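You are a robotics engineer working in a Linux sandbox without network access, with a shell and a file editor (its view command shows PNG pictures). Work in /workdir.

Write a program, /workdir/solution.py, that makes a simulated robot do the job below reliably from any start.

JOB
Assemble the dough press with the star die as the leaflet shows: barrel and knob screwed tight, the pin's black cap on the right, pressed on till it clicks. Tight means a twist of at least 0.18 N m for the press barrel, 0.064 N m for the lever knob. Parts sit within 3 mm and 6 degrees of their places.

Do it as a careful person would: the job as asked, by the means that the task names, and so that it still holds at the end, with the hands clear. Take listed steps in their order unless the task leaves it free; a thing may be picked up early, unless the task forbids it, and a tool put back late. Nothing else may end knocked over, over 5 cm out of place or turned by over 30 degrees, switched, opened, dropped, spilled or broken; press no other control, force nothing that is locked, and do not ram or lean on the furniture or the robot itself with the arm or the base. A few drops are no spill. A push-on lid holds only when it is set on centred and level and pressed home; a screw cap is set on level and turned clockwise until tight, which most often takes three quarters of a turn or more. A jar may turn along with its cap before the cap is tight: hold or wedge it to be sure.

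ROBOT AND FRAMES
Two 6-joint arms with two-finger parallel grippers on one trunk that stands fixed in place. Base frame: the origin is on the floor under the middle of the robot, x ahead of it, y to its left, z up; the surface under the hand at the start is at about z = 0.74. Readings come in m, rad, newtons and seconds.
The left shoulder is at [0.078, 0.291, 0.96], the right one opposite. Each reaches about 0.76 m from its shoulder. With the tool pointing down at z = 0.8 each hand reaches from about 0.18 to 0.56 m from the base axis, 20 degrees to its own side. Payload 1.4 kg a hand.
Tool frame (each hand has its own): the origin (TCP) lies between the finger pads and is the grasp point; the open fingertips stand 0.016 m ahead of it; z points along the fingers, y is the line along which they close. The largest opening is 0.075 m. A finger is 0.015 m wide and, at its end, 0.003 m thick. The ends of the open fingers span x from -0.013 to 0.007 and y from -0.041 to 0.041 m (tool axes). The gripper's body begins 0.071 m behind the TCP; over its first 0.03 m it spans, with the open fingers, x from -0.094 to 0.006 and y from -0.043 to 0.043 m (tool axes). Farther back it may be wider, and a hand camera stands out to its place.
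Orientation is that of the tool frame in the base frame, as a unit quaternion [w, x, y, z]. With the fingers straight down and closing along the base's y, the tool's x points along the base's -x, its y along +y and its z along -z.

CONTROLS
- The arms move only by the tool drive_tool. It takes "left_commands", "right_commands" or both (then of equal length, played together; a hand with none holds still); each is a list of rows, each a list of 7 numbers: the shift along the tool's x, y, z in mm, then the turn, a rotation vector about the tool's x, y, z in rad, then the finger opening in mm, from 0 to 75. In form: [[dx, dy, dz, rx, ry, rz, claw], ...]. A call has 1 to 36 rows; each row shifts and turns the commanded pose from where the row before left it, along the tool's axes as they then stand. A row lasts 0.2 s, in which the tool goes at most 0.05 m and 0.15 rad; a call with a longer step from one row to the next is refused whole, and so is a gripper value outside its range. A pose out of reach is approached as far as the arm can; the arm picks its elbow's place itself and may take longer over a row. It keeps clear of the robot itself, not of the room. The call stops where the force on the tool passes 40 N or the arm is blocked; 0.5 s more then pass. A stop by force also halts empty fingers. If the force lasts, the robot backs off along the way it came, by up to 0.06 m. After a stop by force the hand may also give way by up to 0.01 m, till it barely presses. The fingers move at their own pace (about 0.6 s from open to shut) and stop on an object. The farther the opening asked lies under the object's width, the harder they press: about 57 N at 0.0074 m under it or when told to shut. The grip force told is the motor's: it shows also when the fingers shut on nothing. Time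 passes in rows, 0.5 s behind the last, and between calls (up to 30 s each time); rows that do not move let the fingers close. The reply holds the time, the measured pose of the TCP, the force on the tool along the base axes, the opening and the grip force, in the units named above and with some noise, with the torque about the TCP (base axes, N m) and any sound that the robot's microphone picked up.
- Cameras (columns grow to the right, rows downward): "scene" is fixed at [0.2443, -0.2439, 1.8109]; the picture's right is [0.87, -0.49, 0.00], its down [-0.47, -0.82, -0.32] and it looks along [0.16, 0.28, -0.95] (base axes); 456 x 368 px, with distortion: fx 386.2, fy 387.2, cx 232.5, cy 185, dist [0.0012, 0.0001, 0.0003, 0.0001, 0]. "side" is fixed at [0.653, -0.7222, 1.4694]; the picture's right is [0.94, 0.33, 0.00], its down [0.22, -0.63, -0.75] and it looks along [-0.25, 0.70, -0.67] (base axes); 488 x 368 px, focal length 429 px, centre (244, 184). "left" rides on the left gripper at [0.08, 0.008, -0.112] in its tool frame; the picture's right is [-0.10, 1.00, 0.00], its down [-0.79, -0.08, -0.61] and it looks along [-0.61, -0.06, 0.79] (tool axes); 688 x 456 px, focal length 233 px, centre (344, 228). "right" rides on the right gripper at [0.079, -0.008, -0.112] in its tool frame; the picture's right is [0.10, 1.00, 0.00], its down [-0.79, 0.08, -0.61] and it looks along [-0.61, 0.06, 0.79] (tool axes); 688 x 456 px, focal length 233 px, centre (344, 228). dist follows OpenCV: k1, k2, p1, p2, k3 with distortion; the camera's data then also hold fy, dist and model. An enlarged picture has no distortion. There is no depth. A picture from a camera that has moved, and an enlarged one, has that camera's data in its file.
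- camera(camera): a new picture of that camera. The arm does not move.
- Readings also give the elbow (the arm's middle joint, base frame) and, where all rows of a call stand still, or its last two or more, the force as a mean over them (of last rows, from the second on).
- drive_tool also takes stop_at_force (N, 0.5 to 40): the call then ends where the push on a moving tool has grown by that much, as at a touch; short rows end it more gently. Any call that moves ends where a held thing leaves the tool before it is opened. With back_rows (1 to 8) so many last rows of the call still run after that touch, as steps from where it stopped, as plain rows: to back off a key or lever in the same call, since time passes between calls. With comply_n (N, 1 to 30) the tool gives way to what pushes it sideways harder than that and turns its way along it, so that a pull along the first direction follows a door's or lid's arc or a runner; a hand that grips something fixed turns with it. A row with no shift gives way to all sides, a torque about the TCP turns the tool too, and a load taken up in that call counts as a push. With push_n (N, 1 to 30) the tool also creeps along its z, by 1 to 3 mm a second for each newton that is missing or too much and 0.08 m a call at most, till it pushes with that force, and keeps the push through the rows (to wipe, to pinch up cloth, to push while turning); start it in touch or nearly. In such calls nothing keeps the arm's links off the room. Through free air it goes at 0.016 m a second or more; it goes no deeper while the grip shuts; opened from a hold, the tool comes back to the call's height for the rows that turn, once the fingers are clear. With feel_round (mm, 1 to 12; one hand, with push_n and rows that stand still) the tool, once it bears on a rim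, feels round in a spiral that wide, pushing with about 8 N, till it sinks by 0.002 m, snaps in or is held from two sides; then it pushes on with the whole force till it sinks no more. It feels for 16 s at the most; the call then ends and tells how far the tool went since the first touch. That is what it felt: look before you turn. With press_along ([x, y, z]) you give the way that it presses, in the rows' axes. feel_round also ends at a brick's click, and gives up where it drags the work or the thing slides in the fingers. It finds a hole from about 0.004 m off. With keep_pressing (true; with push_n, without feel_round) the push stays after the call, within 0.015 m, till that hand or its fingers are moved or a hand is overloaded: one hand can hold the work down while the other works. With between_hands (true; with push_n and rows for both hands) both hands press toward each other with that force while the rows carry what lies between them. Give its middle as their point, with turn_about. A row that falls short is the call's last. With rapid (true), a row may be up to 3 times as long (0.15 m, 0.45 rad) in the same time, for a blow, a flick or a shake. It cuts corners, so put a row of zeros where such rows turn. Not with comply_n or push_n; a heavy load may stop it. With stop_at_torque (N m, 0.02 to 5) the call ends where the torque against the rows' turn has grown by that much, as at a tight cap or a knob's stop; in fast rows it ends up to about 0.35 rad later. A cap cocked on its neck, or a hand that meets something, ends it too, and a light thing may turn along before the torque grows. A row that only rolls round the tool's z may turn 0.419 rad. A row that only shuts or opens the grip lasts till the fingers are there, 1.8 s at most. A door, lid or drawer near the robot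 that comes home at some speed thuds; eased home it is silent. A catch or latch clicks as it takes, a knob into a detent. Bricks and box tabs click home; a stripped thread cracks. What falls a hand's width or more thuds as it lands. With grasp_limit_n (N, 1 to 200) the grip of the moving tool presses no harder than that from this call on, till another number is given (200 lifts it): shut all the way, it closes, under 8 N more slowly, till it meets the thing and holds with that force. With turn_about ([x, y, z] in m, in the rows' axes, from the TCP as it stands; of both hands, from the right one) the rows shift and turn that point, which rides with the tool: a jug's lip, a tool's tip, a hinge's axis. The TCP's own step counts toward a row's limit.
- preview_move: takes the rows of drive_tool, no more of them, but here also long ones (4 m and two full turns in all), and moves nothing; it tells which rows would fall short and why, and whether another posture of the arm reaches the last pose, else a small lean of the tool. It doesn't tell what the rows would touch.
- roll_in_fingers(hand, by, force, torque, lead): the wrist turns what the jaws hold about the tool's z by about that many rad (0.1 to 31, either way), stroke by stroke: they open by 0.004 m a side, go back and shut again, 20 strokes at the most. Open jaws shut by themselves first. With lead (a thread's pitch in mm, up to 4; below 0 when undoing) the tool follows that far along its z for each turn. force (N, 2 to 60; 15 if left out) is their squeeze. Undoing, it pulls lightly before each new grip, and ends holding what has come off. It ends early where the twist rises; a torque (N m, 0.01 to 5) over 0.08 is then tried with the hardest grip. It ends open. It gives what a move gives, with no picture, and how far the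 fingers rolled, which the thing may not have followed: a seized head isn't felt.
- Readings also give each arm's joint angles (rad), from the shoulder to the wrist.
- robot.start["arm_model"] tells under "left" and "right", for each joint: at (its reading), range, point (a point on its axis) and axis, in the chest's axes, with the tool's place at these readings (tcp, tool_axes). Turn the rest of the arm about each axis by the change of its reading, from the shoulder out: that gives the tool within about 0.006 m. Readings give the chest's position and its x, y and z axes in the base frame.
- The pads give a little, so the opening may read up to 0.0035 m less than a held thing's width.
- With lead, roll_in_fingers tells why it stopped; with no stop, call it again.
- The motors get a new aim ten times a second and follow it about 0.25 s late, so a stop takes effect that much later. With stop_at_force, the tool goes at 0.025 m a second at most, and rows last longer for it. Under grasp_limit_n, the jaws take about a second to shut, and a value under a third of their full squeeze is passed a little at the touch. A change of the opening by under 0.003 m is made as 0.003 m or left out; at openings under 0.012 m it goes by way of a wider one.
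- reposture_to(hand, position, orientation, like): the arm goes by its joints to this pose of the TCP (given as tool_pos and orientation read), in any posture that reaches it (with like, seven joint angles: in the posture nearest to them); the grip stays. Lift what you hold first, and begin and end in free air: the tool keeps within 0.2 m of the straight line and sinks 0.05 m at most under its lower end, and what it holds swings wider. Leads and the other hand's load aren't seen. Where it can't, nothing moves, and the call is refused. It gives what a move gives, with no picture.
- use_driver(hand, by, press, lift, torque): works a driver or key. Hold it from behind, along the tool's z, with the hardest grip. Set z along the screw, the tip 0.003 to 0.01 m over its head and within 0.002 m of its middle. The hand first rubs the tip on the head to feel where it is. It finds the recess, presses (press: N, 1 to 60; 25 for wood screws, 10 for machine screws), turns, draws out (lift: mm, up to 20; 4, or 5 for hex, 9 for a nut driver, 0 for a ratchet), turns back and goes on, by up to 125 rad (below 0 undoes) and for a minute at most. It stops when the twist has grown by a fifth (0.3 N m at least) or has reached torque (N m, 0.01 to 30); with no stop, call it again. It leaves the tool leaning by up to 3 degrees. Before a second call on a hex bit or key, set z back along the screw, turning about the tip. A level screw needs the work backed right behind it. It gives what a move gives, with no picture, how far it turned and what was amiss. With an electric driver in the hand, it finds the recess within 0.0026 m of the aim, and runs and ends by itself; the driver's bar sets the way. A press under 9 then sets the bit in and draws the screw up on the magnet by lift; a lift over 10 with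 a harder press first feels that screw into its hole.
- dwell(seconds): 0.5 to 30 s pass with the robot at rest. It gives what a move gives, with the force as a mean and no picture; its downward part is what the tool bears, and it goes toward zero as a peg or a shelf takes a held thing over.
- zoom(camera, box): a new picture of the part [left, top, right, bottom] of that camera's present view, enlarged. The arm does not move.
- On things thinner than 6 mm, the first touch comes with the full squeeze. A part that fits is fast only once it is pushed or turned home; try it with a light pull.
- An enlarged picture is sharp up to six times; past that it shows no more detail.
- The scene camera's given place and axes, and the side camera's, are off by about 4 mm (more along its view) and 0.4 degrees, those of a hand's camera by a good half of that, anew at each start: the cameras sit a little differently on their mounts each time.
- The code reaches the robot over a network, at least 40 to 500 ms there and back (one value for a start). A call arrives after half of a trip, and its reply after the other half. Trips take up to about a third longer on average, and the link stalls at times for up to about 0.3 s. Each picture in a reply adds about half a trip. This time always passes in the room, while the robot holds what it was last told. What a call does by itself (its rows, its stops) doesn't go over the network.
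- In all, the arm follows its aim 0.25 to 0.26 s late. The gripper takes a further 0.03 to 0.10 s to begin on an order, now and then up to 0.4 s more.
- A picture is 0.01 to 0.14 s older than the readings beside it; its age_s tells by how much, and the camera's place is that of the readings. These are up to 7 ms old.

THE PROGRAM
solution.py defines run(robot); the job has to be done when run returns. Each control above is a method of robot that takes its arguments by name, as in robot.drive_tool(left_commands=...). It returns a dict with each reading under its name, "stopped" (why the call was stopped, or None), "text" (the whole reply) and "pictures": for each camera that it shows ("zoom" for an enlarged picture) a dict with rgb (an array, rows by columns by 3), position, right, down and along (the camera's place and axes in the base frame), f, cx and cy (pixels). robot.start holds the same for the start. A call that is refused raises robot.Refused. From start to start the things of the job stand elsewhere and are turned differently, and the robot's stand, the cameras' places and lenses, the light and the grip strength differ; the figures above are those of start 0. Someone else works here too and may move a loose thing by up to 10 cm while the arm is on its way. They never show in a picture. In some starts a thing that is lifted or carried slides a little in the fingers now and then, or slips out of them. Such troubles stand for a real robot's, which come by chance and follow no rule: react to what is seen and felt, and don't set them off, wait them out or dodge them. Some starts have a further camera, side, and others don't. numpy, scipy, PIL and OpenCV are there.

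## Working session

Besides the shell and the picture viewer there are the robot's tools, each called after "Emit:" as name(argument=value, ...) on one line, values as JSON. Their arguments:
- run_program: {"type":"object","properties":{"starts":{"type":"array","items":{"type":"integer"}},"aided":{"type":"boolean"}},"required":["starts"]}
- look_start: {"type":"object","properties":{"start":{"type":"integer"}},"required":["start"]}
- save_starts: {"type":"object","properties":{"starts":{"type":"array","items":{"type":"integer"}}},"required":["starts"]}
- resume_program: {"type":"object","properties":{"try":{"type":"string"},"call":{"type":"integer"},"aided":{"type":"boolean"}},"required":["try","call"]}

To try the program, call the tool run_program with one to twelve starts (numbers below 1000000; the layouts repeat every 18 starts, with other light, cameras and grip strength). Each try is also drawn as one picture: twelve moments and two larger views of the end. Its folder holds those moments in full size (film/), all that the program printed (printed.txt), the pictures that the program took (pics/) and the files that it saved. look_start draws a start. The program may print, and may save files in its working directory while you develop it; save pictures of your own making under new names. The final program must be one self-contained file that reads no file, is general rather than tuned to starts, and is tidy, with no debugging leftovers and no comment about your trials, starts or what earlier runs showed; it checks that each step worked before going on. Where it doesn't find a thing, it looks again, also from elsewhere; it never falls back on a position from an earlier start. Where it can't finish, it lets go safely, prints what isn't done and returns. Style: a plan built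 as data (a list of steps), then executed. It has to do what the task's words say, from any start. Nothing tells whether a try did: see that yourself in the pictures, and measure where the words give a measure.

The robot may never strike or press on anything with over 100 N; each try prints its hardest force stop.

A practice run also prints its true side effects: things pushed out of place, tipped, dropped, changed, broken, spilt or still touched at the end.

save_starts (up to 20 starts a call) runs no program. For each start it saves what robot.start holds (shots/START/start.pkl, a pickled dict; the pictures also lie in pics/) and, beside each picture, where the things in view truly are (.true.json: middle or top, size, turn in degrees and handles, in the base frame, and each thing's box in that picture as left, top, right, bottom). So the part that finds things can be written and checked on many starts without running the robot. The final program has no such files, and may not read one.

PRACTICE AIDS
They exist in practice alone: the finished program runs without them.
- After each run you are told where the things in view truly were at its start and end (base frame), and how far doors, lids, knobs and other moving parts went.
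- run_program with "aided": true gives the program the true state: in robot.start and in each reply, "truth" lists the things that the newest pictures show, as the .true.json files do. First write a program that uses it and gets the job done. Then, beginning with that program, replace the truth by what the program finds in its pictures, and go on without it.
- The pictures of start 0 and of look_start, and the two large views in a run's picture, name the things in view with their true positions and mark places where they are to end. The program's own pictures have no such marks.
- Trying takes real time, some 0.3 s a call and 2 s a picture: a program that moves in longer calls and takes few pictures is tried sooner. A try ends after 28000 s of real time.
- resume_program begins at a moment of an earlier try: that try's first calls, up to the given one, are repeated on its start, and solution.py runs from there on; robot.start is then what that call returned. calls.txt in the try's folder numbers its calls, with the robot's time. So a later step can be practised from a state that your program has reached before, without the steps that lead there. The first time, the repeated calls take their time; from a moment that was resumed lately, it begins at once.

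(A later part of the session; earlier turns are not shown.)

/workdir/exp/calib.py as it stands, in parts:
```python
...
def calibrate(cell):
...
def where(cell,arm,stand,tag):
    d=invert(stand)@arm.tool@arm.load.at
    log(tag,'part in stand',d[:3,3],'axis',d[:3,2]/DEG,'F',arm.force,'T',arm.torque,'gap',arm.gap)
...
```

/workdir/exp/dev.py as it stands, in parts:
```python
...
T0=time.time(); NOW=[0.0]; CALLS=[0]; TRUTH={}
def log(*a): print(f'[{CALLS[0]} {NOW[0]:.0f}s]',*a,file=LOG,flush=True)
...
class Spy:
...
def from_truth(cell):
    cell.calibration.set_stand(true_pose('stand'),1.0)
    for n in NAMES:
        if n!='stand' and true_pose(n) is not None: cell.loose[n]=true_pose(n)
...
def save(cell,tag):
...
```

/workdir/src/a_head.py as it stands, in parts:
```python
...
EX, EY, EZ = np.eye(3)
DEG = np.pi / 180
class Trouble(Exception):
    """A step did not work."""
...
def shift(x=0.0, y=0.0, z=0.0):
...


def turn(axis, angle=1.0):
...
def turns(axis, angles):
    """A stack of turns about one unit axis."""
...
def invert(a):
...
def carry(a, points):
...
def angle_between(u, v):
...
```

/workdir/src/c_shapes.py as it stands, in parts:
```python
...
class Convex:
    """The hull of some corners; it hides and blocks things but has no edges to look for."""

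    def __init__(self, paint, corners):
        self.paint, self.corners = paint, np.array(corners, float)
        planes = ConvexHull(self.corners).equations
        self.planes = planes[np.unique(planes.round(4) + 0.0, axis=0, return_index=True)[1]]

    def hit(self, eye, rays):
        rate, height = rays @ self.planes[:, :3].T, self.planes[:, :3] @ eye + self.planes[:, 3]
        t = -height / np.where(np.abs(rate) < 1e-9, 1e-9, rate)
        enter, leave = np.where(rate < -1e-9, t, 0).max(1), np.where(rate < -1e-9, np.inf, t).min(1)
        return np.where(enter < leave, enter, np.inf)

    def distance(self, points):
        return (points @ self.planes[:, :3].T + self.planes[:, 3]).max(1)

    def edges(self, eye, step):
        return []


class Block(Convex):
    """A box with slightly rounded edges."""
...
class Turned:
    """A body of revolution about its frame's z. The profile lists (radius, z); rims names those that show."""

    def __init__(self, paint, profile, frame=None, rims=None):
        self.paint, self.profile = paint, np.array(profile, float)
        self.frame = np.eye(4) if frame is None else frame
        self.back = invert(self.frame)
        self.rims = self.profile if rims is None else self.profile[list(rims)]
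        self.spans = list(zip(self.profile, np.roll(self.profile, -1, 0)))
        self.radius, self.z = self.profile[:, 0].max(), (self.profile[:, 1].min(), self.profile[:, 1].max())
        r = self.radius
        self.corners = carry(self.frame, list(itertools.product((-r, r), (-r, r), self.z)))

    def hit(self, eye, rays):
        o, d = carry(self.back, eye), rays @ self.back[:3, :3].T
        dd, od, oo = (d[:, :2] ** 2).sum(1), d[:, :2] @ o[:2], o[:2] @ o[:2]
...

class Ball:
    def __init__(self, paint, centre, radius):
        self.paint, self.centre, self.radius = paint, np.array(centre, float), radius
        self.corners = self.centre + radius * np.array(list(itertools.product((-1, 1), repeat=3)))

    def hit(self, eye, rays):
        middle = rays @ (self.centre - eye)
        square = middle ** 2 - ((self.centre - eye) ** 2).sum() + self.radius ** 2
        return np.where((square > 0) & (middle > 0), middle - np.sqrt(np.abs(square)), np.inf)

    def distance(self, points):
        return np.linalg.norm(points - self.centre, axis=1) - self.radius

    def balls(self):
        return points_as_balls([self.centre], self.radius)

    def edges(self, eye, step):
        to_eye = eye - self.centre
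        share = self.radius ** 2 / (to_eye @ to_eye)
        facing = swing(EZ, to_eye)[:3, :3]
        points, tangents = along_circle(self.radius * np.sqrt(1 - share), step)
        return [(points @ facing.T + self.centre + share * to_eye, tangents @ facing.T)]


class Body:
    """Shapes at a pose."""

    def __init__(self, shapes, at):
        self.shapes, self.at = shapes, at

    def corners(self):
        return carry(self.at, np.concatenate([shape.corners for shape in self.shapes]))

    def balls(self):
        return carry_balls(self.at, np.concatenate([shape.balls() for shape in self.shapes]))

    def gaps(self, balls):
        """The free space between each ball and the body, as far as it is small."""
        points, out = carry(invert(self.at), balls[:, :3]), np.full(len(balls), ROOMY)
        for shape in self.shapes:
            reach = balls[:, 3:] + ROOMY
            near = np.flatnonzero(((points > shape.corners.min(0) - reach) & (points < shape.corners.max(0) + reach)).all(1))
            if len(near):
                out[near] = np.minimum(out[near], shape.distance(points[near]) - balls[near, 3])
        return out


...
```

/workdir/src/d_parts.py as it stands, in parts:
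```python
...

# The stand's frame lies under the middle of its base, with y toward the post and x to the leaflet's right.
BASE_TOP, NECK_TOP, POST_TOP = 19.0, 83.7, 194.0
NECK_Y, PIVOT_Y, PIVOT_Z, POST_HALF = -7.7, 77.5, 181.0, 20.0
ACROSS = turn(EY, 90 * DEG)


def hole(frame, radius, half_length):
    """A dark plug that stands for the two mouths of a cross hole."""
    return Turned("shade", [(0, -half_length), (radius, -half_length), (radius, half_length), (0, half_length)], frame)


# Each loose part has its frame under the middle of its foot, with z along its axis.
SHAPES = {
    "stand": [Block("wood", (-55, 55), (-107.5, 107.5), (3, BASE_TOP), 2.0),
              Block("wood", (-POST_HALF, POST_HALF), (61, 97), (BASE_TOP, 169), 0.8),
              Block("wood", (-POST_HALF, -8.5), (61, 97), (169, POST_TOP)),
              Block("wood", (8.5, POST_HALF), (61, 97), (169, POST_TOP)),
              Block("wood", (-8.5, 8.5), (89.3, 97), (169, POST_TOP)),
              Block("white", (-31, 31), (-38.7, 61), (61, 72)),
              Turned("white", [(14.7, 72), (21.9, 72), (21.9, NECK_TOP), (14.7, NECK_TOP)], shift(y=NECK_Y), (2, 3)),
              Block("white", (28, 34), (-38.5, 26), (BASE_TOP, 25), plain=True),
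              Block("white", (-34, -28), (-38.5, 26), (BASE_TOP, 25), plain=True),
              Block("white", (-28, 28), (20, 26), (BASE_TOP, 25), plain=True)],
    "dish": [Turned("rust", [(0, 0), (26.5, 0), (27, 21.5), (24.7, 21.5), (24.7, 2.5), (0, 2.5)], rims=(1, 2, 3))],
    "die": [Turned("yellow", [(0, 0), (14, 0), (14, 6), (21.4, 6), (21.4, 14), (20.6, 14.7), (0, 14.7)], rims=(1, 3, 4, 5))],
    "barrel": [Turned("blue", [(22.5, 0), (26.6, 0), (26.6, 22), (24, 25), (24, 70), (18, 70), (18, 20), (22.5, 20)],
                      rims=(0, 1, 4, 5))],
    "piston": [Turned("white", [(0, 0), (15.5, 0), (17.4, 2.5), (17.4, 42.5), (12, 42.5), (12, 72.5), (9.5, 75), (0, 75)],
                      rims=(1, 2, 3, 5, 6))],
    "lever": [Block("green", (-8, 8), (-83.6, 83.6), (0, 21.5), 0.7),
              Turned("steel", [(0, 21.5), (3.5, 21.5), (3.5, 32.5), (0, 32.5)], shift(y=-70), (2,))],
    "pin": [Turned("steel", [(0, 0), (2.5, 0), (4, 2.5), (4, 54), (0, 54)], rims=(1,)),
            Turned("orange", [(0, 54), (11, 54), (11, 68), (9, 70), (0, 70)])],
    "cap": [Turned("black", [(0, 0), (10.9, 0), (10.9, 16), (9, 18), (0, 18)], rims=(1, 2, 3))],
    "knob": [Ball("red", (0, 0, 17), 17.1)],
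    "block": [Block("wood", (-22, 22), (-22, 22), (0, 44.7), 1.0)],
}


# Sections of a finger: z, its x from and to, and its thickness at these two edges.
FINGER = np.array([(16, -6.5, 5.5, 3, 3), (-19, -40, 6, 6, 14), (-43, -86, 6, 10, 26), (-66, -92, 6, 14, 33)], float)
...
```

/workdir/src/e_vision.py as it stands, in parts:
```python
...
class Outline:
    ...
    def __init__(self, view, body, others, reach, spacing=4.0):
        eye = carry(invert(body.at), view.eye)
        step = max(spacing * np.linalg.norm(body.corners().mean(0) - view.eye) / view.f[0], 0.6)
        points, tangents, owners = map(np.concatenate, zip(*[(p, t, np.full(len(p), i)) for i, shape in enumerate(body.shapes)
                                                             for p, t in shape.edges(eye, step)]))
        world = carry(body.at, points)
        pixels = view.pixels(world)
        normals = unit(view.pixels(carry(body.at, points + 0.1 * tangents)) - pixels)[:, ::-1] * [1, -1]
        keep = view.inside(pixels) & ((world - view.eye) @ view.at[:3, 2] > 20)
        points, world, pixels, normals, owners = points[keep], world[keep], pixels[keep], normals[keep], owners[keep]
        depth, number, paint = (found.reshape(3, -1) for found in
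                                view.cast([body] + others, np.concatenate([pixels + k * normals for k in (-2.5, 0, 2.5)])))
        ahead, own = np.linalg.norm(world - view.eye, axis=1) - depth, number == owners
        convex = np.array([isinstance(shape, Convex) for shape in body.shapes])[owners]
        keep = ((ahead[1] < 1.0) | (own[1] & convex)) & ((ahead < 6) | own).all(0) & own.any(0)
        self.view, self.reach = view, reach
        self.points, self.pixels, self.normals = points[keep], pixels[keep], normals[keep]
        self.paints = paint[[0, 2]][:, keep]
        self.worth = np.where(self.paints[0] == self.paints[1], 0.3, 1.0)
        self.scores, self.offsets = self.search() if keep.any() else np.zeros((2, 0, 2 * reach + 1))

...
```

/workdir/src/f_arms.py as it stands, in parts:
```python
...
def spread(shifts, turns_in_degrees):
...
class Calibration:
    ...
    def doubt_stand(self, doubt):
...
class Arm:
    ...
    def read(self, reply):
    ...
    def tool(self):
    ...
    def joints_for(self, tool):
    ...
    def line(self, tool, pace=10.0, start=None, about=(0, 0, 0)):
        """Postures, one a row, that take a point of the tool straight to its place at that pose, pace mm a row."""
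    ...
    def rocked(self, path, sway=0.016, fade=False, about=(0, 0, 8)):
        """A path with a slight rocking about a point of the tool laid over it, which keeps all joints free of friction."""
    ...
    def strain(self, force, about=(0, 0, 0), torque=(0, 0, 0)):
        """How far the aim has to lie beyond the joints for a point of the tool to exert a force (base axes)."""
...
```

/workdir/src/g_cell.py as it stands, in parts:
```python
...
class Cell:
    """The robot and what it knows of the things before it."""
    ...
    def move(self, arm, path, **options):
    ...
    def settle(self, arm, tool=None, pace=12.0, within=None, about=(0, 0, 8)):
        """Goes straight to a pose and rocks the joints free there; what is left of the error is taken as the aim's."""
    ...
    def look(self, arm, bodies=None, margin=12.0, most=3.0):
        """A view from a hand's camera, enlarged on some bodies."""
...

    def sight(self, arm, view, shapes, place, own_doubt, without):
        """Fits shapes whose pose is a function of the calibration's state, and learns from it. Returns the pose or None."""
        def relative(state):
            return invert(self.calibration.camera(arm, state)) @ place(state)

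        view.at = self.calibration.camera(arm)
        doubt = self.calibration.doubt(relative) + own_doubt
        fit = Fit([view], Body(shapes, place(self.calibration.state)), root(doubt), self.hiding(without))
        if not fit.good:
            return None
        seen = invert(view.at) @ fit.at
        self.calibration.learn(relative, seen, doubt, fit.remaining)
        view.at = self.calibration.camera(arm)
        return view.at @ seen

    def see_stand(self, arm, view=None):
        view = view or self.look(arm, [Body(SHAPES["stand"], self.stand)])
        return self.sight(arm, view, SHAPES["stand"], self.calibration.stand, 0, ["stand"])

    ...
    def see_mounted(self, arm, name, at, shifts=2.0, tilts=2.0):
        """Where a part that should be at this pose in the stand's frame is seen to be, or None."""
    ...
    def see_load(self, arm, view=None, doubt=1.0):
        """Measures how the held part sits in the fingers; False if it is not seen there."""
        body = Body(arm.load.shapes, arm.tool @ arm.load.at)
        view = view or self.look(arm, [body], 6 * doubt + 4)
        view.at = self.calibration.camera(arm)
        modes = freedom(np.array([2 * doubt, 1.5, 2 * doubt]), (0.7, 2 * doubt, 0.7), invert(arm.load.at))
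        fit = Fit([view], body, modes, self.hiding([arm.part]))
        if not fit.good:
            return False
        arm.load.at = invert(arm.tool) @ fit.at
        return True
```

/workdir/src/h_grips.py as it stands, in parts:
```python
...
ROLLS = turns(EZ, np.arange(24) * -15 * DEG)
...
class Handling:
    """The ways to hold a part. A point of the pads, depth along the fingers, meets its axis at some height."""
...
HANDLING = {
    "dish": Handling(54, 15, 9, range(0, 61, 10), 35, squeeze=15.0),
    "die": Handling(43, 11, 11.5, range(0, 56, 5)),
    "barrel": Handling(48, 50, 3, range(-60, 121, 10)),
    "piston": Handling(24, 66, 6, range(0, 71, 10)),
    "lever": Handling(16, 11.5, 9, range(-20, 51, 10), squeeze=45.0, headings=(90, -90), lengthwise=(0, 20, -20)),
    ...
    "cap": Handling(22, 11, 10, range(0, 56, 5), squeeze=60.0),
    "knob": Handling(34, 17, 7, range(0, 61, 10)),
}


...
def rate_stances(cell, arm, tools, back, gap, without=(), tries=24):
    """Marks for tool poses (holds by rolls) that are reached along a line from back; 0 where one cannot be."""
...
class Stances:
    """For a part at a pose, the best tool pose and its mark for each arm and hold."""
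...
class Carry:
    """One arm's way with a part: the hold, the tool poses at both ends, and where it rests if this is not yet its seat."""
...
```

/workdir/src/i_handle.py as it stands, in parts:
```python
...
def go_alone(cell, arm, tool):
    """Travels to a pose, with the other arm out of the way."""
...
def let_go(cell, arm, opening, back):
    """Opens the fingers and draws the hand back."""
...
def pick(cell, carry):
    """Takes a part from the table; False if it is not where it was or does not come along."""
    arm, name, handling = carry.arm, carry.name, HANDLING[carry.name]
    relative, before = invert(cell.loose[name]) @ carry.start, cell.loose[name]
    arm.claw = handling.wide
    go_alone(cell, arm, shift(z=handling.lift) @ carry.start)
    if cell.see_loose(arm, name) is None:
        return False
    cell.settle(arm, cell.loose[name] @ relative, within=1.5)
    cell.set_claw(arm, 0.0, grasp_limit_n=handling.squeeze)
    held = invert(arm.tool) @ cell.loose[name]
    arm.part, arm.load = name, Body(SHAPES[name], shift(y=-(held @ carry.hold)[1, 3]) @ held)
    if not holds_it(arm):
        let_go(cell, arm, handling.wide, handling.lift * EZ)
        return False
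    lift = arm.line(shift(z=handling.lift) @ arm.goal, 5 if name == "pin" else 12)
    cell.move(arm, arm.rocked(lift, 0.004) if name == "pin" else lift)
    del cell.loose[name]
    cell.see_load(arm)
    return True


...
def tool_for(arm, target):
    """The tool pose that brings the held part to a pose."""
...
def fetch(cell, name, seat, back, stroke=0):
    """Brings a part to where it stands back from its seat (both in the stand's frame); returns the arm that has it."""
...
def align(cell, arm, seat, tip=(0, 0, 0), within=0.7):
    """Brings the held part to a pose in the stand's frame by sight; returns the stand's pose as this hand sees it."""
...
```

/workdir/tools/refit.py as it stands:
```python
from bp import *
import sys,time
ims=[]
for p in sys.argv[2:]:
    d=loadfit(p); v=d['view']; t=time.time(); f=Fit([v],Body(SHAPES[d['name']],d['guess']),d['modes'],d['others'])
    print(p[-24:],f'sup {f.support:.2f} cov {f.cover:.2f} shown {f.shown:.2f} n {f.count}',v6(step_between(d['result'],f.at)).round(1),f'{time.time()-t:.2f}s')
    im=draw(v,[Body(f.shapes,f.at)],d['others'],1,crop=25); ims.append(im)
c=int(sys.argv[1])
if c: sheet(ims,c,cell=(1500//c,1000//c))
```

View /workdir/view/a.png

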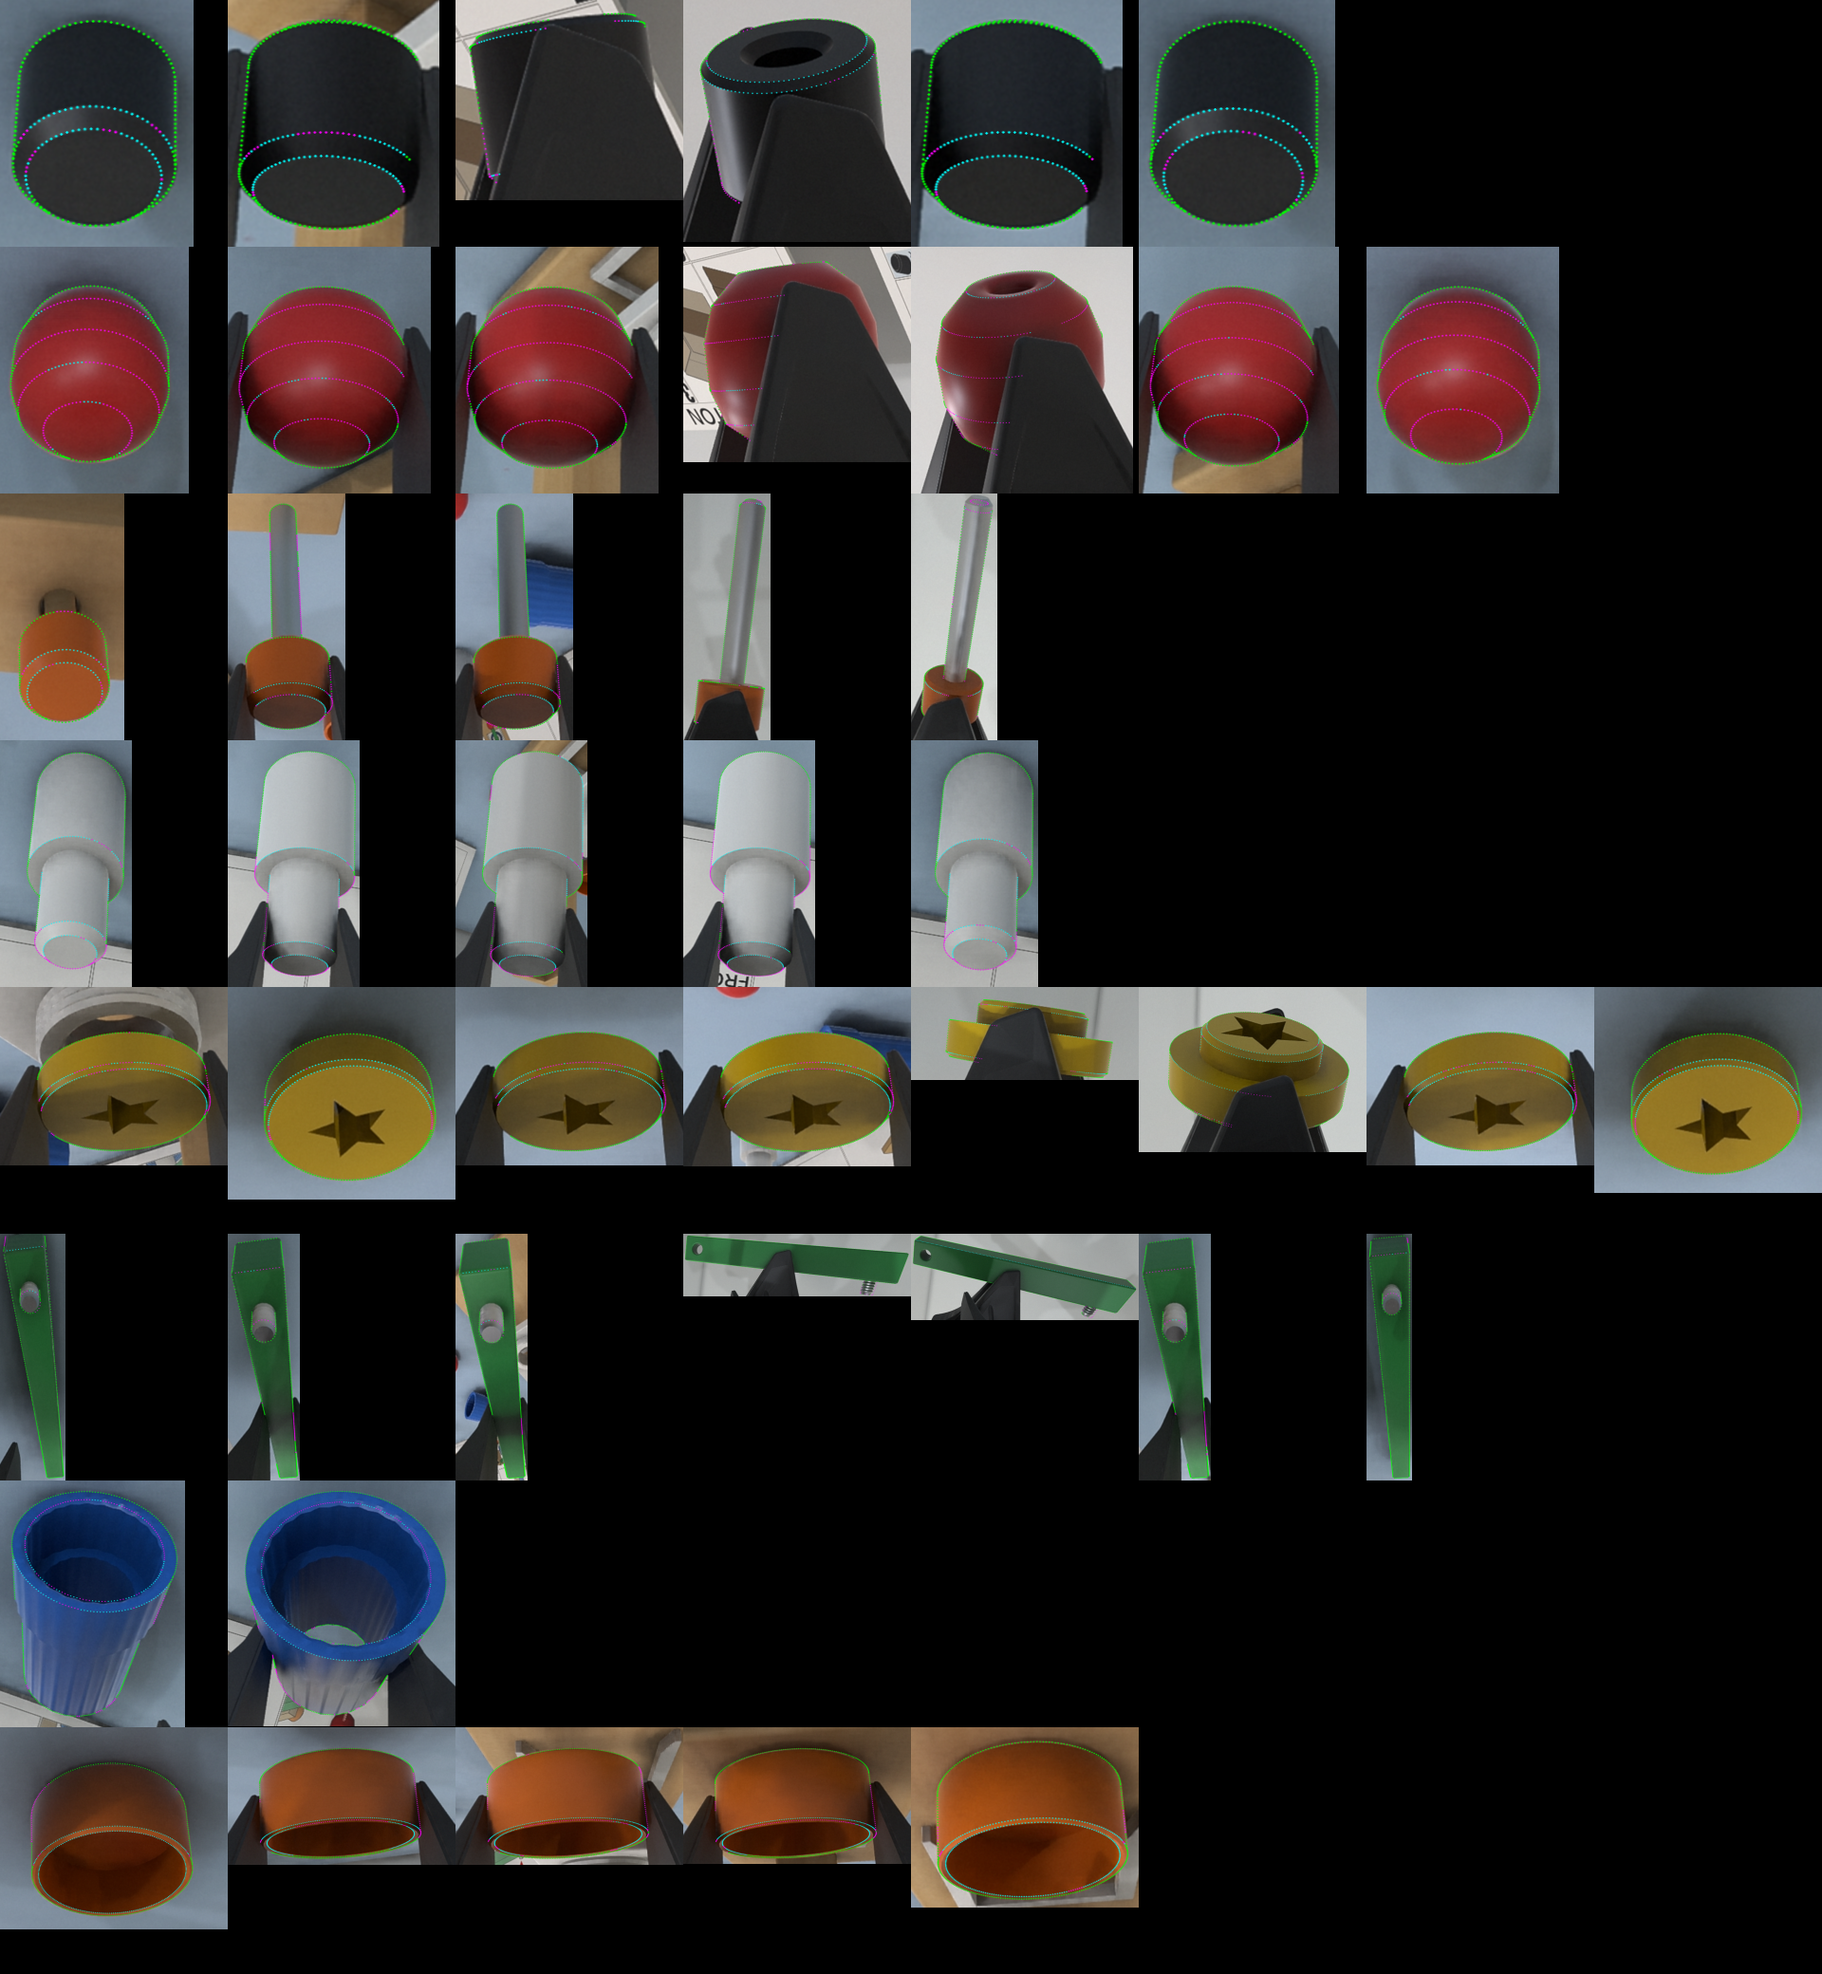

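```bash
cd /workdir; python3 - <<'E'
import re
p='src/d_parts.py'; s=open(p).read()
a=s.index('# The stand\'s frame lies'); b=s.index('# Sections of a finger')
s=s[:a]+'''# The stand's frame lies under the middle of its base, with y toward the post and x to the leaflet's right.
BASE_TOP, NECK_TOP, SLOT_FLOOR, POST_TOP = 19.6, 83.9, 168.9, 194.0
NECK_Y, POST_Y, POST_HALF, SLOT_HALF, SLOT_END = -7.8, (61.6, 97.2), 20.3, 8.45, 88.7
PIVOT = np.array([0, 77.7, 179.8])
STUD = np.array([0, -70.7, 22.0])

# Each loose part has its frame under the middle of its foot, with z along its axis.
SHAPES = {
    "stand": [Block("wood", (-55, 55), (-107.5, 107.5), (2.7, BASE_TOP), 2.0),
              Block("wood", (-20.1, 20.1), POST_Y, (BASE_TOP, SLOT_FLOOR), 1.2),
              Block("wood", (-POST_HALF, -SLOT_HALF), POST_Y, (SLOT_FLOOR, POST_TOP), 0.8),
              Block("wood", (SLOT_HALF, POST_HALF), POST_Y, (SLOT_FLOOR, POST_TOP), 0.8),
              Block("wood", (-SLOT_HALF, SLOT_HALF), (SLOT_END, POST_Y[1]), (SLOT_FLOOR, POST_TOP)),
              Block("white", (-30.9, 30.9), (-38.6, POST_Y[0]), (60, 71.9)),
              Turned("white", [(14.8, 71.9), (21.9, 71.9), (21.9, 83), (16.5, NECK_TOP), (14.8, 82.4)], shift(y=NECK_Y), (2, 4)),
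              Block("white", (28.5, 35.5), (-39.5, 26.5), (BASE_TOP, 25.6), plain=True),
              Block("white", (-35.5, -28.5), (-39.5, 26.5), (BASE_TOP, 25.6), plain=True),
              Block("white", (-28.5, 28.5), (20.3, 26.5), (BASE_TOP, 25.6), plain=True)],
    "dish": [Turned("rust", [(0, 0), (26.8, 0), (27, 21.4), (24.9, 21.4), (24.9, 2.5), (0, 2.5)], rims=(1, 2, 3))],
    "die": [Turned("yellow", [(0, 0), (14.4, 0), (14.4, 6), (21.5, 6), (21.5, 14), (20.5, 15), (0, 15)], rims=(3, 4, 5))],
    "barrel": [Turned("blue", [(22.8, 0), (27, 0), (27, 22), (24.6, 25), (24.6, 69.7), (18, 69.7), (18, 20), (22.8, 20)],
                      rims=(0, 1, 4, 5))],
    "piston": [Turned("white", [(0, 0), (16, 0), (17.4, 1.5), (17.4, 42), (12.1, 42), (12.1, 72), (9, 75), (0, 75)],
                      rims=(1, 2, 3, 5, 6))],
    "lever": [Block("green", (-7.95, 7.95), (-84, 84), (0, STUD[2]), 0.9),
              Turned("steel", [(0, 0), (3.9, 0), (3.9, 10.7), (0, 10.7)], shift(*STUD), (2,))],
    "pin": [Turned("steel", [(0, 0), (2.5, 0), (4, 1.5), (4, 54.8), (0, 54.8)], rims=(1, 2)),
            Turned("orange", [(0, 54.8), (10.9, 54.8), (10.9, 68), (9.1, 70), (0, 70)])],
    "cap": [Turned("black", [(0, 0), (9.8, 0), (10.8, 1), (10.8, 16.1), (9, 18.1), (0, 18.1)], rims=(1, 2, 3, 4))],
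    "knob": [Turned("red", [(0, 0), (8.8, 0), (14.7, 5.4), (17.1, 12.3), (17.1, 21.3), (14.9, 28.2), (9.2, 33.3), (0, 33.3)],
                    smooth=True)],
    "block": [Block("wood", (-22, 22), (-22, 22), (0, 44.7), 1.0)],
}

# Where each part ends, in the stand's frame.
SEATS = {
    "dish": shift(0, -7, BASE_TOP),
    "die": shift(0, NECK_Y, NECK_TOP - 6),
    "barrel": shift(0, NECK_Y, 73.5),
    "piston": shift(0, NECK_Y, NECK_TOP + 9),
    "lever": shift(0, SLOT_END - 84, SLOT_FLOOR),
    "pin": shift(*PIVOT) @ turn(EY, -90 * DEG) @ shift(z=POST_HALF - 54.8),
    "cap": shift(*PIVOT) @ turn(EY, 90 * DEG) @ shift(z=POST_HALF),
    "knob": shift(0, SLOT_END - 84, SLOT_FLOOR) @ shift(*STUD),
}

'''+s[b:]
open(p,'w').write(s)

p='src/c_shapes.py'; s=open(p).read()
a=s.index('class Ball:'); b=s.index('class Body:')
s=s[:a]+s[b:]
s=s.replace('''    """The hull of some corners; it hides and blocks things but has no edges to look for."""
''','''    """The hull of some corners; it hides and blocks things but has no edges to look for."""
    smooth = False
''')
s=s.replace('''    """A body of revolution about its frame's z. The profile lists (radius, z); rims names those that show."""

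    def __init__(self, paint, profile, frame=None, rims=None):
        self.paint, self.profile = paint, np.array(profile, float)''','''    """A body of revolution about its frame's z. The profile lists (radius, z); rims names those that show.

    A smooth one shows its rims only against the background.
    """

    def __init__(self, paint, profile, frame=None, rims=None, smooth=False):
        self.paint, self.profile, self.smooth = paint, np.array(profile, float), smooth''')
open(p,'w').write(s)

p='src/e_vision.py'; s=open(p).read()
s=s.replace('''        convex = np.array([isinstance(shape, Convex) for shape in body.shapes])[owners]
        keep = ((ahead[1] < 1.0) | (own[1] & convex)) & ((ahead < 6) | own).all(0) & own.any(0)
''','''        convex, smooth = np.array([(isinstance(shape, Convex), shape.smooth) for shape in body.shapes])[owners].T
        keep = ((ahead[1] < 1.0) | (own[1] & convex)) & ((ahead < 6) | own).all(0) & own.any(0) & ~(smooth & own.all(0))
''')
open(p,'w').write(s)
E
cd tools; R=../runs/010_start0/fits; python3 refit.py 0 $R/02[0-9]*.pkl $R/03[0-9]*.pkl $R/04[0-9]*.pkl $R/05[0-4]*.pkl | cut -c1-150; cat t10.py
```

```text
_start0/fits/020_die.pkl sup 0.84 cov 0.89 shown 0.99 n 294 [-0.3  0.1 -0.3 -0.1 -0.3  0. ] 0.06s
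_start0/fits/021_die.pkl sup 0.84 cov 0.90 shown 0.99 n 296 [-0.2  0.  -0.3 -0.2 -0.3  0. ] 0.06s
_start0/fits/022_die.pkl sup 0.94 cov 0.90 shown 0.56 n 261 [-0.5 -1.1 -0.1  0.1 -0.1 -0. ] 0.06s
_start0/fits/023_die.pkl sup 0.91 cov 0.80 shown 0.84 n 302 [-0.1 -0.6  0.1  0.3 -0.1 -0. ] 0.07s
_start0/fits/024_die.pkl sup 0.85 cov 0.90 shown 0.99 n 295 [-0.4  0.1 -0.4 -0.1 -0.3  0. ] 0.06s
_start0/fits/025_die.pkl sup 0.96 cov 0.93 shown 1.00 n 313 [-0.6  0.2 -0.6  0.  -0.1  0. ] 0.06s
_start0/fits/026_cap.pkl sup 0.94 cov 0.81 shown 1.00 n 168 [ 0.1 -2.2  1.8 -0.   0.  -0. ] 0.04s
_start0/fits/027_cap.pkl sup 0.92 cov 0.80 shown 0.96 n 179 [-2.9 -1.1  0.1  0.  -0.   0.1] 0.04s
_start0/fits/028_cap.pkl sup 0.89 cov 0.91 shown 0.96 n 180 [ 0.2 -3.3  1.5 -0.7 -0.2 -0. ] 0.04s
_start0/fits/029_cap.pkl sup 0.44 cov 0.77 shown 0.18 n 104 [ 0.4  3.  -0.4  1.9  1.4  0. ] 0.04s
_start0/fits/030_cap.pkl sup 0.76 cov 0.81 shown 0.84 n 224 [-2.9 -0.6 -2.   0.  -2.  -0. ] 0.06s
_start0/fits/031_cap.pkl sup 0.90 cov 0.79 shown 0.96 n 178 [ 0.2 -3.4  1.6 -0.9 -0.   0. ] 0.04s
_start0/fits/032_cap.pkl sup 0.97 cov 0.81 shown 1.00 n 177 [ 0.1 -2.2  1.6 -0.1 -0.  -0. ] 0.04s
start0/fits/033_knob.pkl sup 0.96 cov 0.95 shown 1.00 n 183 [ 0.1 -0.3 -1.9  0.1 -0.   0.1] 0.04s
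start0/fits/034_knob.pkl sup 0.83 cov 0.94 shown 0.99 n 182 [ 0.2 -8.4 -5.6 -1.   0.3 -0.1] 0.05s
start0/fits/035_knob.pkl sup 0.40 cov 0.87 shown 1.00 n 198 [ 0.3 -4.9 -1.8 -2.1 -0.2 -0. ] 0.05s
start0/fits/036_knob.pkl sup 0.81 cov 0.87 shown 0.37 n 138 [-5.4 -1.3  0.1 -0.1 -0.3  0. ] 0.05s
start0/fits/037_knob.pkl sup 0.88 cov 0.83 shown 0.59 n 201 [-0.6  0.   2.1  0.4  0.9 -0. ] 0.05s
start0/fits/038_knob.pkl sup 0.38 cov 0.88 shown 1.00 n 196 [ 0.4 -4.9 -1.3 -3.3 -0.5 -0. ] 0.05s
start0/fits/039_knob.pkl sup 0.97 cov 0.95 shown 1.00 n 186 [ 0.  -0.5 -2.2  0.1 -0.   0.1] 0.05s
art0/fits/040_piston.pkl sup 0.80 cov 0.87 shown 1.00 n 317 [ 0.1  0.4  0.3  0.  -0.  -0. ] 0.06s
art0/fits/041_piston.pkl sup 0.59 cov 0.87 shown 0.99 n 374 [ 0.   0.2  0.8  0.5 -0.1 -0. ] 0.07s
art0/fits/042_piston.pkl sup 0.74 cov 0.92 shown 0.99 n 382 [ 0.1  0.5  0.3  0.2 -0.1  0. ] 0.08s
art0/fits/043_piston.pkl sup 0.21 cov 0.92 shown 0.88 n 314 [-4.6 -0.6  0.1 -0.9  1.3  0. ] 0.07s
art0/fits/044_piston.pkl sup 0.25 cov 0.88 shown 0.93 n 362 [-1.3 -0.1 -0.3 -0.3  0.1  0. ] 0.07s
art0/fits/045_piston.pkl sup 0.49 cov 0.88 shown 0.99 n 375 [ 0.1  0.3  0.7  0.4 -0.2  0. ] 0.07s
art0/fits/046_piston.pkl sup 0.75 cov 0.87 shown 1.00 n 327 [ 0.1  0.5  0.3  0.1 -0.  -0. ] 0.07s
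_start0/fits/047_pin.pkl sup 0.89 cov 0.89 shown 0.77 n 158 [-1.3  0.4  1.3  0.   0.  -0. ] 0.05s
_start0/fits/048_pin.pkl sup 0.72 cov 0.68 shown 0.96 n 270 [-4.2  1.5  1.6  0.4  1.2  0. ] 0.06s
_start0/fits/049_pin.pkl sup 0.88 cov 0.70 shown 0.96 n 267 [-0.1 -0.   0.8 -0.7 -1.8  0. ] 0.06s
_start0/fits/050_pin.pkl sup 0.85 cov 0.90 shown 0.71 n 247 [-0.1 -0.8 -0.6  1.2 -0.2 -0. ] 0.06s
_start0/fits/051_pin.pkl sup 0.86 cov 0.86 shown 0.84 n 235 [-0.3 -1.6 -2.   0.7 -0.1 -0. ] 0.05s
tart0/fits/052_lever.pkl sup 0.98 cov 0.93 shown 1.00 n 447 [-0.1  0.1 -0.3 -0.2  0.1  0. ] 0.07s
tart0/fits/053_lever.pkl sup 0.87 cov 0.93 shown 0.99 n 315 [ 0.1  0.3 -0.2 -0.3 -0.4 -0.1] 0.06s
tart0/fits/054_lever.pkl sup 0.92 cov 0.94 shown 0.99 n 322 [ 0.1  0.2 -0.2 -0.3 -0.5 -0. ] 0.07s
from bp import *
import time,sys,os
os.chdir('/tmp'); exec(open('/workdir/exp/dev.py').read())
class R: pass
def mk(s):
    r=R(); r.start=pickle.load(open(f'/workdir/shots/{s}/start.pkl','rb')); TRUTH.clear(); TRUTH.update(truth_of(s))
    if not TRUTH: return None
    cell=Cell(r); from_truth(cell); return cell
SE={'dish':(shift(0,-50,19),(0,0,30),0),'die':(shift(0,NECK_Y,NECK_TOP-6+3),(0,0,30),0),'barrel':(shift(0,NECK_Y,74),(0,0,35),4),'piston':(shift(0,NECK_Y,97),(0,0,60),0),
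 'lever':(shift(0,5,169),(0,0,35),0),'pin':(shift(34,PIVOT_Y,PIVOT_Z)@turn(EY,-90*DEG),(-66,0,0),0),'cap':(shift(21,PIVOT_Y,PIVOT_Z)@turn(EY,90*DEG),(28,0,0),0),'knob':(shift(0,-65,193),(0,0,28),4)}
if __name__=='__main__':
  for s in map(int,sys.argv[1:]):
    cell=mk(s)
    if cell is None: continue
    o=[]
    for n,(at,back,stroke) in SE.items():
        if n not in cell.loose: continue
        t=time.time(); seat=Stances(cell,n,cell.stand@at,cell.stand[:3,:3]@back,HANDLING[n].slack,[n],stroke=stroke)
        k=0; txt=''
        try:
            while True:
                c=plan_carry(cell,n,seat); al=np.arctan2(-c.hold[2,0],-c.hold[2,2])/DEG; txt+=f'{c.arm.hand[0]}{al:.0f}({c.mark:.2f})'
                if c.rest is None or k>3: break
                cell.loose[n]=c.rest; k+=1; txt+='>'
        except Trouble as e: txt+=f'X seat {seat.marks.max():.2f}'
        o.append(f'{n} {txt} {time.time()-t:.0f}s'); del cell.loose[n]; cell.mounted[n]=at if n!='dish' else shift(0,NECK_Y,19)
    print(s,cell.stand[:2,3],round(yaw_of(cell.stand)/DEG),' | '.join(o))
```

```bash
cd /workdir; python3 - <<'E'
p='src/i_handle.py'; s=open(p).read()
s=s.replace("shift(y=-(held @ carry.hold)[1, 3]) @ held)","shift(y=-(held @ relative)[1, 3]) @ held)")
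s=s.replace("relative, before = invert(cell.loose[name]) @ carry.start, cell.loose[name]","relative = invert(cell.loose[name]) @ carry.start")
open(p,'w').write(s)
p='src/h_grips.py'; s=open(p).read()
s=s.replace('''    "knob": Handling(34, 17, 7, range(0, 61, 10)),
''','''    "knob": Handling(34, 17, 7, range(0, 61, 10)),
    "nudge": Handling(20, 11, 15, range(10, 41, 5), 25, headings=(90,)),
''')
s=s.replace('"barrel": Handling(48, 50','"barrel": Handling(49.5, 50')
open(p,'w').write(s)
p='src/g_cell.py'; s=open(p).read()
s=s.replace('''        if not fit.good:
            return None
        seen = invert(view.at) @ fit.at''','''        if not fit.good or fit.support < least:
            return None
        seen = invert(view.at) @ fit.at''').replace("def sight(self, arm, view, shapes, place, own_doubt, without):","def sight(self, arm, view, shapes, place, own_doubt, without, least=0.0):")
s=s.replace('''self.calibration.stand, 0, ["stand"])''','''self.calibration.stand, spread(0.3, 0.2), ["stand"], 0.55)''')
s=s.replace("view = view or self.look(arm, [body], 6 * doubt + 4)","view = view or self.look(arm, [body], 6 * doubt + 4, 5.0)")
open(p,'w').write(s)
E
cat > src/j_steps.py <<'E'


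# ---------------------------------------------------------------- fitting parts

def standoff(arm, seat):
    """How far the held part still stands back from a seat along its axis."""
    return (invert(seat) @ arm.tool @ arm.load.at)[2, 3]


def slide(cell, arm, target, force=(0, 0, 0), pace=1.2):
    """Takes the held part straight to a pose with rocking joints, and presses there with a force."""
    about = arm.load.at[:3, 3]
    path = arm.line(tool_for(arm, target), pace, about=about)
    path = np.r_[path, path[-1] + np.outer([0.3, 0.6, 1, 1, 1], arm.strain(force, about))[:5 if np.any(force) else 2]]
    cell.move(arm, arm.rocked(path, 0.003, about=about))
    cell.calibration.doubt_stand(1.0)


def relax(cell, arm):
    """Takes the strain out of an arm."""
    cell.move(arm, np.linspace(arm.aim, arm.joints, 4)[1:])


def nudge(cell, name, start, end, reach):
    """Pushes a part along the stand's y with the fingertips; the poses are the part's, reach is from there to its face."""
    way, face = cell.stand[:3, :3] @ (start - end)[:3, 3], shift(y=-reach)
    stances = Stances(cell, "nudge", cell.stand @ end @ face, way * (1 + 9 / np.linalg.norm(way)), 20, [name])
    plan = Carry(cell, name, stances, stances, stances.marks)
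    if plan.mark <= 0:
        raise Trouble(f"no way to push the {name}")
    arm, relative = plan.arm, invert(cell.stand @ end) @ plan.end
    arm.claw = 20.0
    go_alone(cell, arm, cell.stand @ shift(0, -12, 20) @ start @ relative)
    stand = cell.see_stand(arm)
    if stand is None:
        raise Trouble("the stand is not seen")
    cell.settle(arm, stand @ shift(y=-8) @ start @ relative, within=1.5)
    path = arm.line(stand @ shift(y=1) @ end @ relative, 3)
    cell.move(arm, arm.rocked(np.r_[path, path[-1:], path[-1:], path[-1:]], 0.003))
    cell.mounted[name] = end
    cell.calibration.doubt_stand(1.5)
    cell.move(arm, arm.line(stand @ shift(0, -35, 20) @ end @ relative, 12))
    return arm


def stroke_plan(cell, name, at):
    """The arm and the tool poses of the longest easy clockwise stroke on a part."""
    handling, best = HANDLING[name], (0, None, None)
    tools = at @ ROLLS[None] @ handling.holds[:, None]
    for arm in cell.arms.values():
        marks = rate_stances(cell, arm, tools, 12 * EZ, handling.slack, [name])
        for count in range(4, 11):
            runs = np.min([np.roll(marks, -i, 1) for i in range(count)], 0)
            runs = np.where(runs > 0, runs + 0.05 * count - 2 * handling.dislike[:, None], 0)
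            hold, first = np.unravel_index(runs.argmax(), runs.shape)
            if runs.max() > best[0]:
                best = runs.max(), arm, (np.roll(tools[hold], -first, 0)[0], (count - 1) * 15 * DEG)
    if best[1] is None:
        raise Trouble(f"no way to turn the {name}")
    return best[1], *best[2]


def arc(arm, at, relative, start, end, step):
    """Postures that take the tool round a part's axis, clockwise for growing angles."""
    angles = np.linspace(start, end, int(abs(end - start) / step) + 2)[1:]
    return arm.joints_for(at @ turns(EZ, -angles) @ relative)
E
cat > exp/e6.py <<'E'
def off(cell,name,at):
    if at is None: log(name,'NOT SEEN'); return
    d=invert(SEATS[name])@at; log('SEAT',name,d[:3,3],'tilt',round(angle_between(d[:3,2],EZ)/DEG,1))
def w2(arm,seat,tag):
    d=invert(seat)@arm.tool@arm.load.at; log(tag,d[:3,3],'axis',d[:2,2]/DEG,'F',arm.force,'T',arm.torque,'gap',round(arm.gap,1))
def do_dish(cell):
    start=shift(0,-68,BASE_TOP)
    arm=fetch(cell,'dish',start,np.array([0,0,35.])); stand=align(cell,arm,shift(z=6)@start,within=1.2); w2(arm,stand@start,'aligned')
    slide(cell,arm,stand@start,-1.0*EZ); w2(arm,stand@start,'down'); relax(cell,arm)
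    cell.mounted['dish']=start; let_go(cell,arm,68,35*EZ)
    arm=nudge(cell,'dish',start,SEATS['dish'],25+5); off(cell,'dish',cell.see_mounted(arm,'dish',SEATS['dish']))
def do_drop(cell,name,clear,hover,stroke=0):
    seat=SEATS[name]
    arm=fetch(cell,name,seat,np.array([0,0,clear+hover]),stroke); stand=align(cell,arm,shift(z=clear+4)@seat); w2(arm,stand@seat,'aligned')
    slide(cell,arm,stand@shift(z=max(clear-7,0))@seat); w2(arm,stand@seat,'entered')
    if clear>7: slide(cell,arm,stand@shift(z=8 if name=='barrel' else 2)@seat,pace=1.2 if name=='barrel' else 3); w2(arm,stand@seat,'further')
    slide(cell,arm,stand@shift(z=6 if name=='barrel' else 0)@seat,-2.0*EZ); w2(arm,stand@seat,'pressed'); relax(cell,arm)
    cell.mounted[name]=seat; let_go(cell,arm,HANDLING[name].slack,30*EZ)
    at=cell.see_mounted(arm,name,seat,(2,2,5)); off(cell,name,at)
    if at is not None: cell.mounted[name]=at
def run(robot):
    robot=Spy(robot); cell=Cell(robot); from_truth(cell); calibrate(cell); save(cell,'cal')
    do_dish(cell); save(cell,'dish')
    do_drop(cell,'die',6,25); save(cell,'die')
    do_drop(cell,'barrel',19.5,20); save(cell,'barrel')
    log('real',time.time()-T0)
E
python3 tools/build.py exp/dev.py exp/calib.py exp/e6.py; cd tools; python3 - <<'E'
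import re
s=open('t10.py').read()
a=s.index('SE={'); b=s.index("if __name__")
s=s[:a]+"""SE={'dish':(shift(0,-68,BASE_TOP),(0,0,35),0),'die':(SEATS['die'],(0,0,31),0),'barrel':(SEATS['barrel'],(0,0,40),0),'piston':(SEATS['piston'],(0,0,70),0),
 'lever':(SEATS['lever'],(0,-35,15),0),'pin':(shift(-3)@SEATS['pin'],(-66,0,0),0),'cap':(shift(3)@SEATS['cap'],(28,0,0),0),'knob':(SEATS['knob'],(0,0,28),0)}
"""+s[b:]
s=s.replace("cell.mounted[n]=at if n!='dish' else shift(0,NECK_Y,19)","""cell.mounted[n]=SEATS[n]
        if n=='dish': o.append(f"nudge {Stances(cell,'nudge',cell.stand@SEATS[n]@shift(y=-30),cell.stand[:3,:3]@[0,-70,0],20,[n]).marks.max():.2f}")
        if n in('barrel','knob'):
            try: a,T,ang=stroke_plan(cell,n,cell.stand@SEATS[n]); o.append(f'turn {a.hand[0]} {angle_between(T[:3,2],-EZ)/DEG:.0f} {ang/DEG:.0f}')
            except Trouble: o.append('turn X')""")
open('t10.py','w').write(s)
E
python3 t10.py 0 2 5 7 8 9 10 11 15 17
```

```text
0 [488.  72.] -90 dish l40(0.76) 0s | nudge 0.00 | die l30(0.78) 0s | barrel r120(0.36)>r80(0.66) 1s | turn l 30 135 | piston r50(0.72) 0s | lever l20(0.73) 0s | pin l30(0.58) 0s | cap r25(0.70) 0s | knob l30(0.83) 0s | turn l 30 120
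2 [550.  -4.] -80 dish r40(0.77) 0s | nudge 0.00 | die l35(0.77) 0s | barrel r-40(0.37)>l40(0.78) 2s | turn l 50 90 | piston r50(0.71) 0s | lever l-10(0.40)>r30(0.54) 2s | pin l30(0.67) 0s | cap r35(0.65) 0s | knob r40(0.80) 0s | turn r 40 105
5 [507.  91.] -93 dish l30(0.76) 0s | nudge 0.00 | die r40(0.76) 0s | barrel r60(0.47) 0s | turn l 30 120 | piston l30(0.77) 0s | lever l10(0.54)>l30(0.72) 2s | pin l30(0.53) 0s | cap r25(0.70) 0s | knob l30(0.83) 0s | turn l 30 135
7 [496.  88.] -88 dish l30(0.75) 0s | nudge 0.00 | die l30(0.78) 0s | barrel l40(0.78) 0s | turn l 30 135 | piston l40(0.75) 0s | lever l10(0.55)>l20(0.73) 2s | pin l30(0.58) 0s | cap r25(0.70) 0s | knob l20(0.81) 0s | turn l 30 120
8 [415.  34.] -86 dish l40(0.74) 0s | nudge 0.00 | die l30(0.78) 0s | barrel r90(0.46)>r80(0.60) 1s | turn l 30 135 | piston r30(0.77) 0s | lever l10(0.55)>l20(0.73) 2s | pin l30(0.66) 0s | cap r25(0.69) 0s | knob r20(0.82) 0s | turn l 20 120
9 [517.  52.] -82 dish l30(0.73) 0s | nudge 0.00 | die r35(0.77) 0s | barrel r80(0.52) 0s | turn l 30 90 | piston l40(0.74) 0s | lever l30(0.70) 0s | pin l30(0.66) 0s | cap r30(0.68) 0s | knob r40(0.80) 0s | turn l 30 105
10 [548.  19.] -94 dish l40(0.76) 0s | nudge 0.00 | die l35(0.77) 0s | barrel X seat 0.80 1s | turn l 40 75 | piston r50(0.71) 0s | lever l-20(0.42)>l30(0.56) 2s | pin l30(0.57) 0s | cap r25(0.70) 0s | knob l40(0.80) 0s | turn l 40 90
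11 [511.  23.] -84 dish r40(0.76) 0s | nudge 0.00 | die r30(0.78) 0s | barrel X seat 0.83 1s | turn l 30 75 | piston r40(0.75) 0s | lever l30(0.65) 0s | pin l30(0.67) 0s | cap r30(0.68) 0s | knob r30(0.82) 0s | turn l 30 105
15 [505.  33.] -96 dish l30(0.75) 0s | nudge 0.00 | die l25(0.78) 0s | barrel r-60(0.44)>l70(0.64) 1s | turn l 30 105 | piston r40(0.75) 0s | lever l0(0.53)>l30(0.72) 2s | pin l30(0.54) 0s | cap r25(0.70) 0s | knob l30(0.83) 0s | turn l 30 105
17 [463. 119.] -83 dish l40(0.75) 0s | nudge 0.00 | die l30(0.78) 0s | barrel r120(0.42)>l70(0.61) 1s | turn l 30 135 | piston r50(0.71) 0s | lever X seat 0.77 2s | pin l30(0.60) 0s | cap r25(0.70) 0s | knob l30(0.83) 0s | turn l 30 135
```

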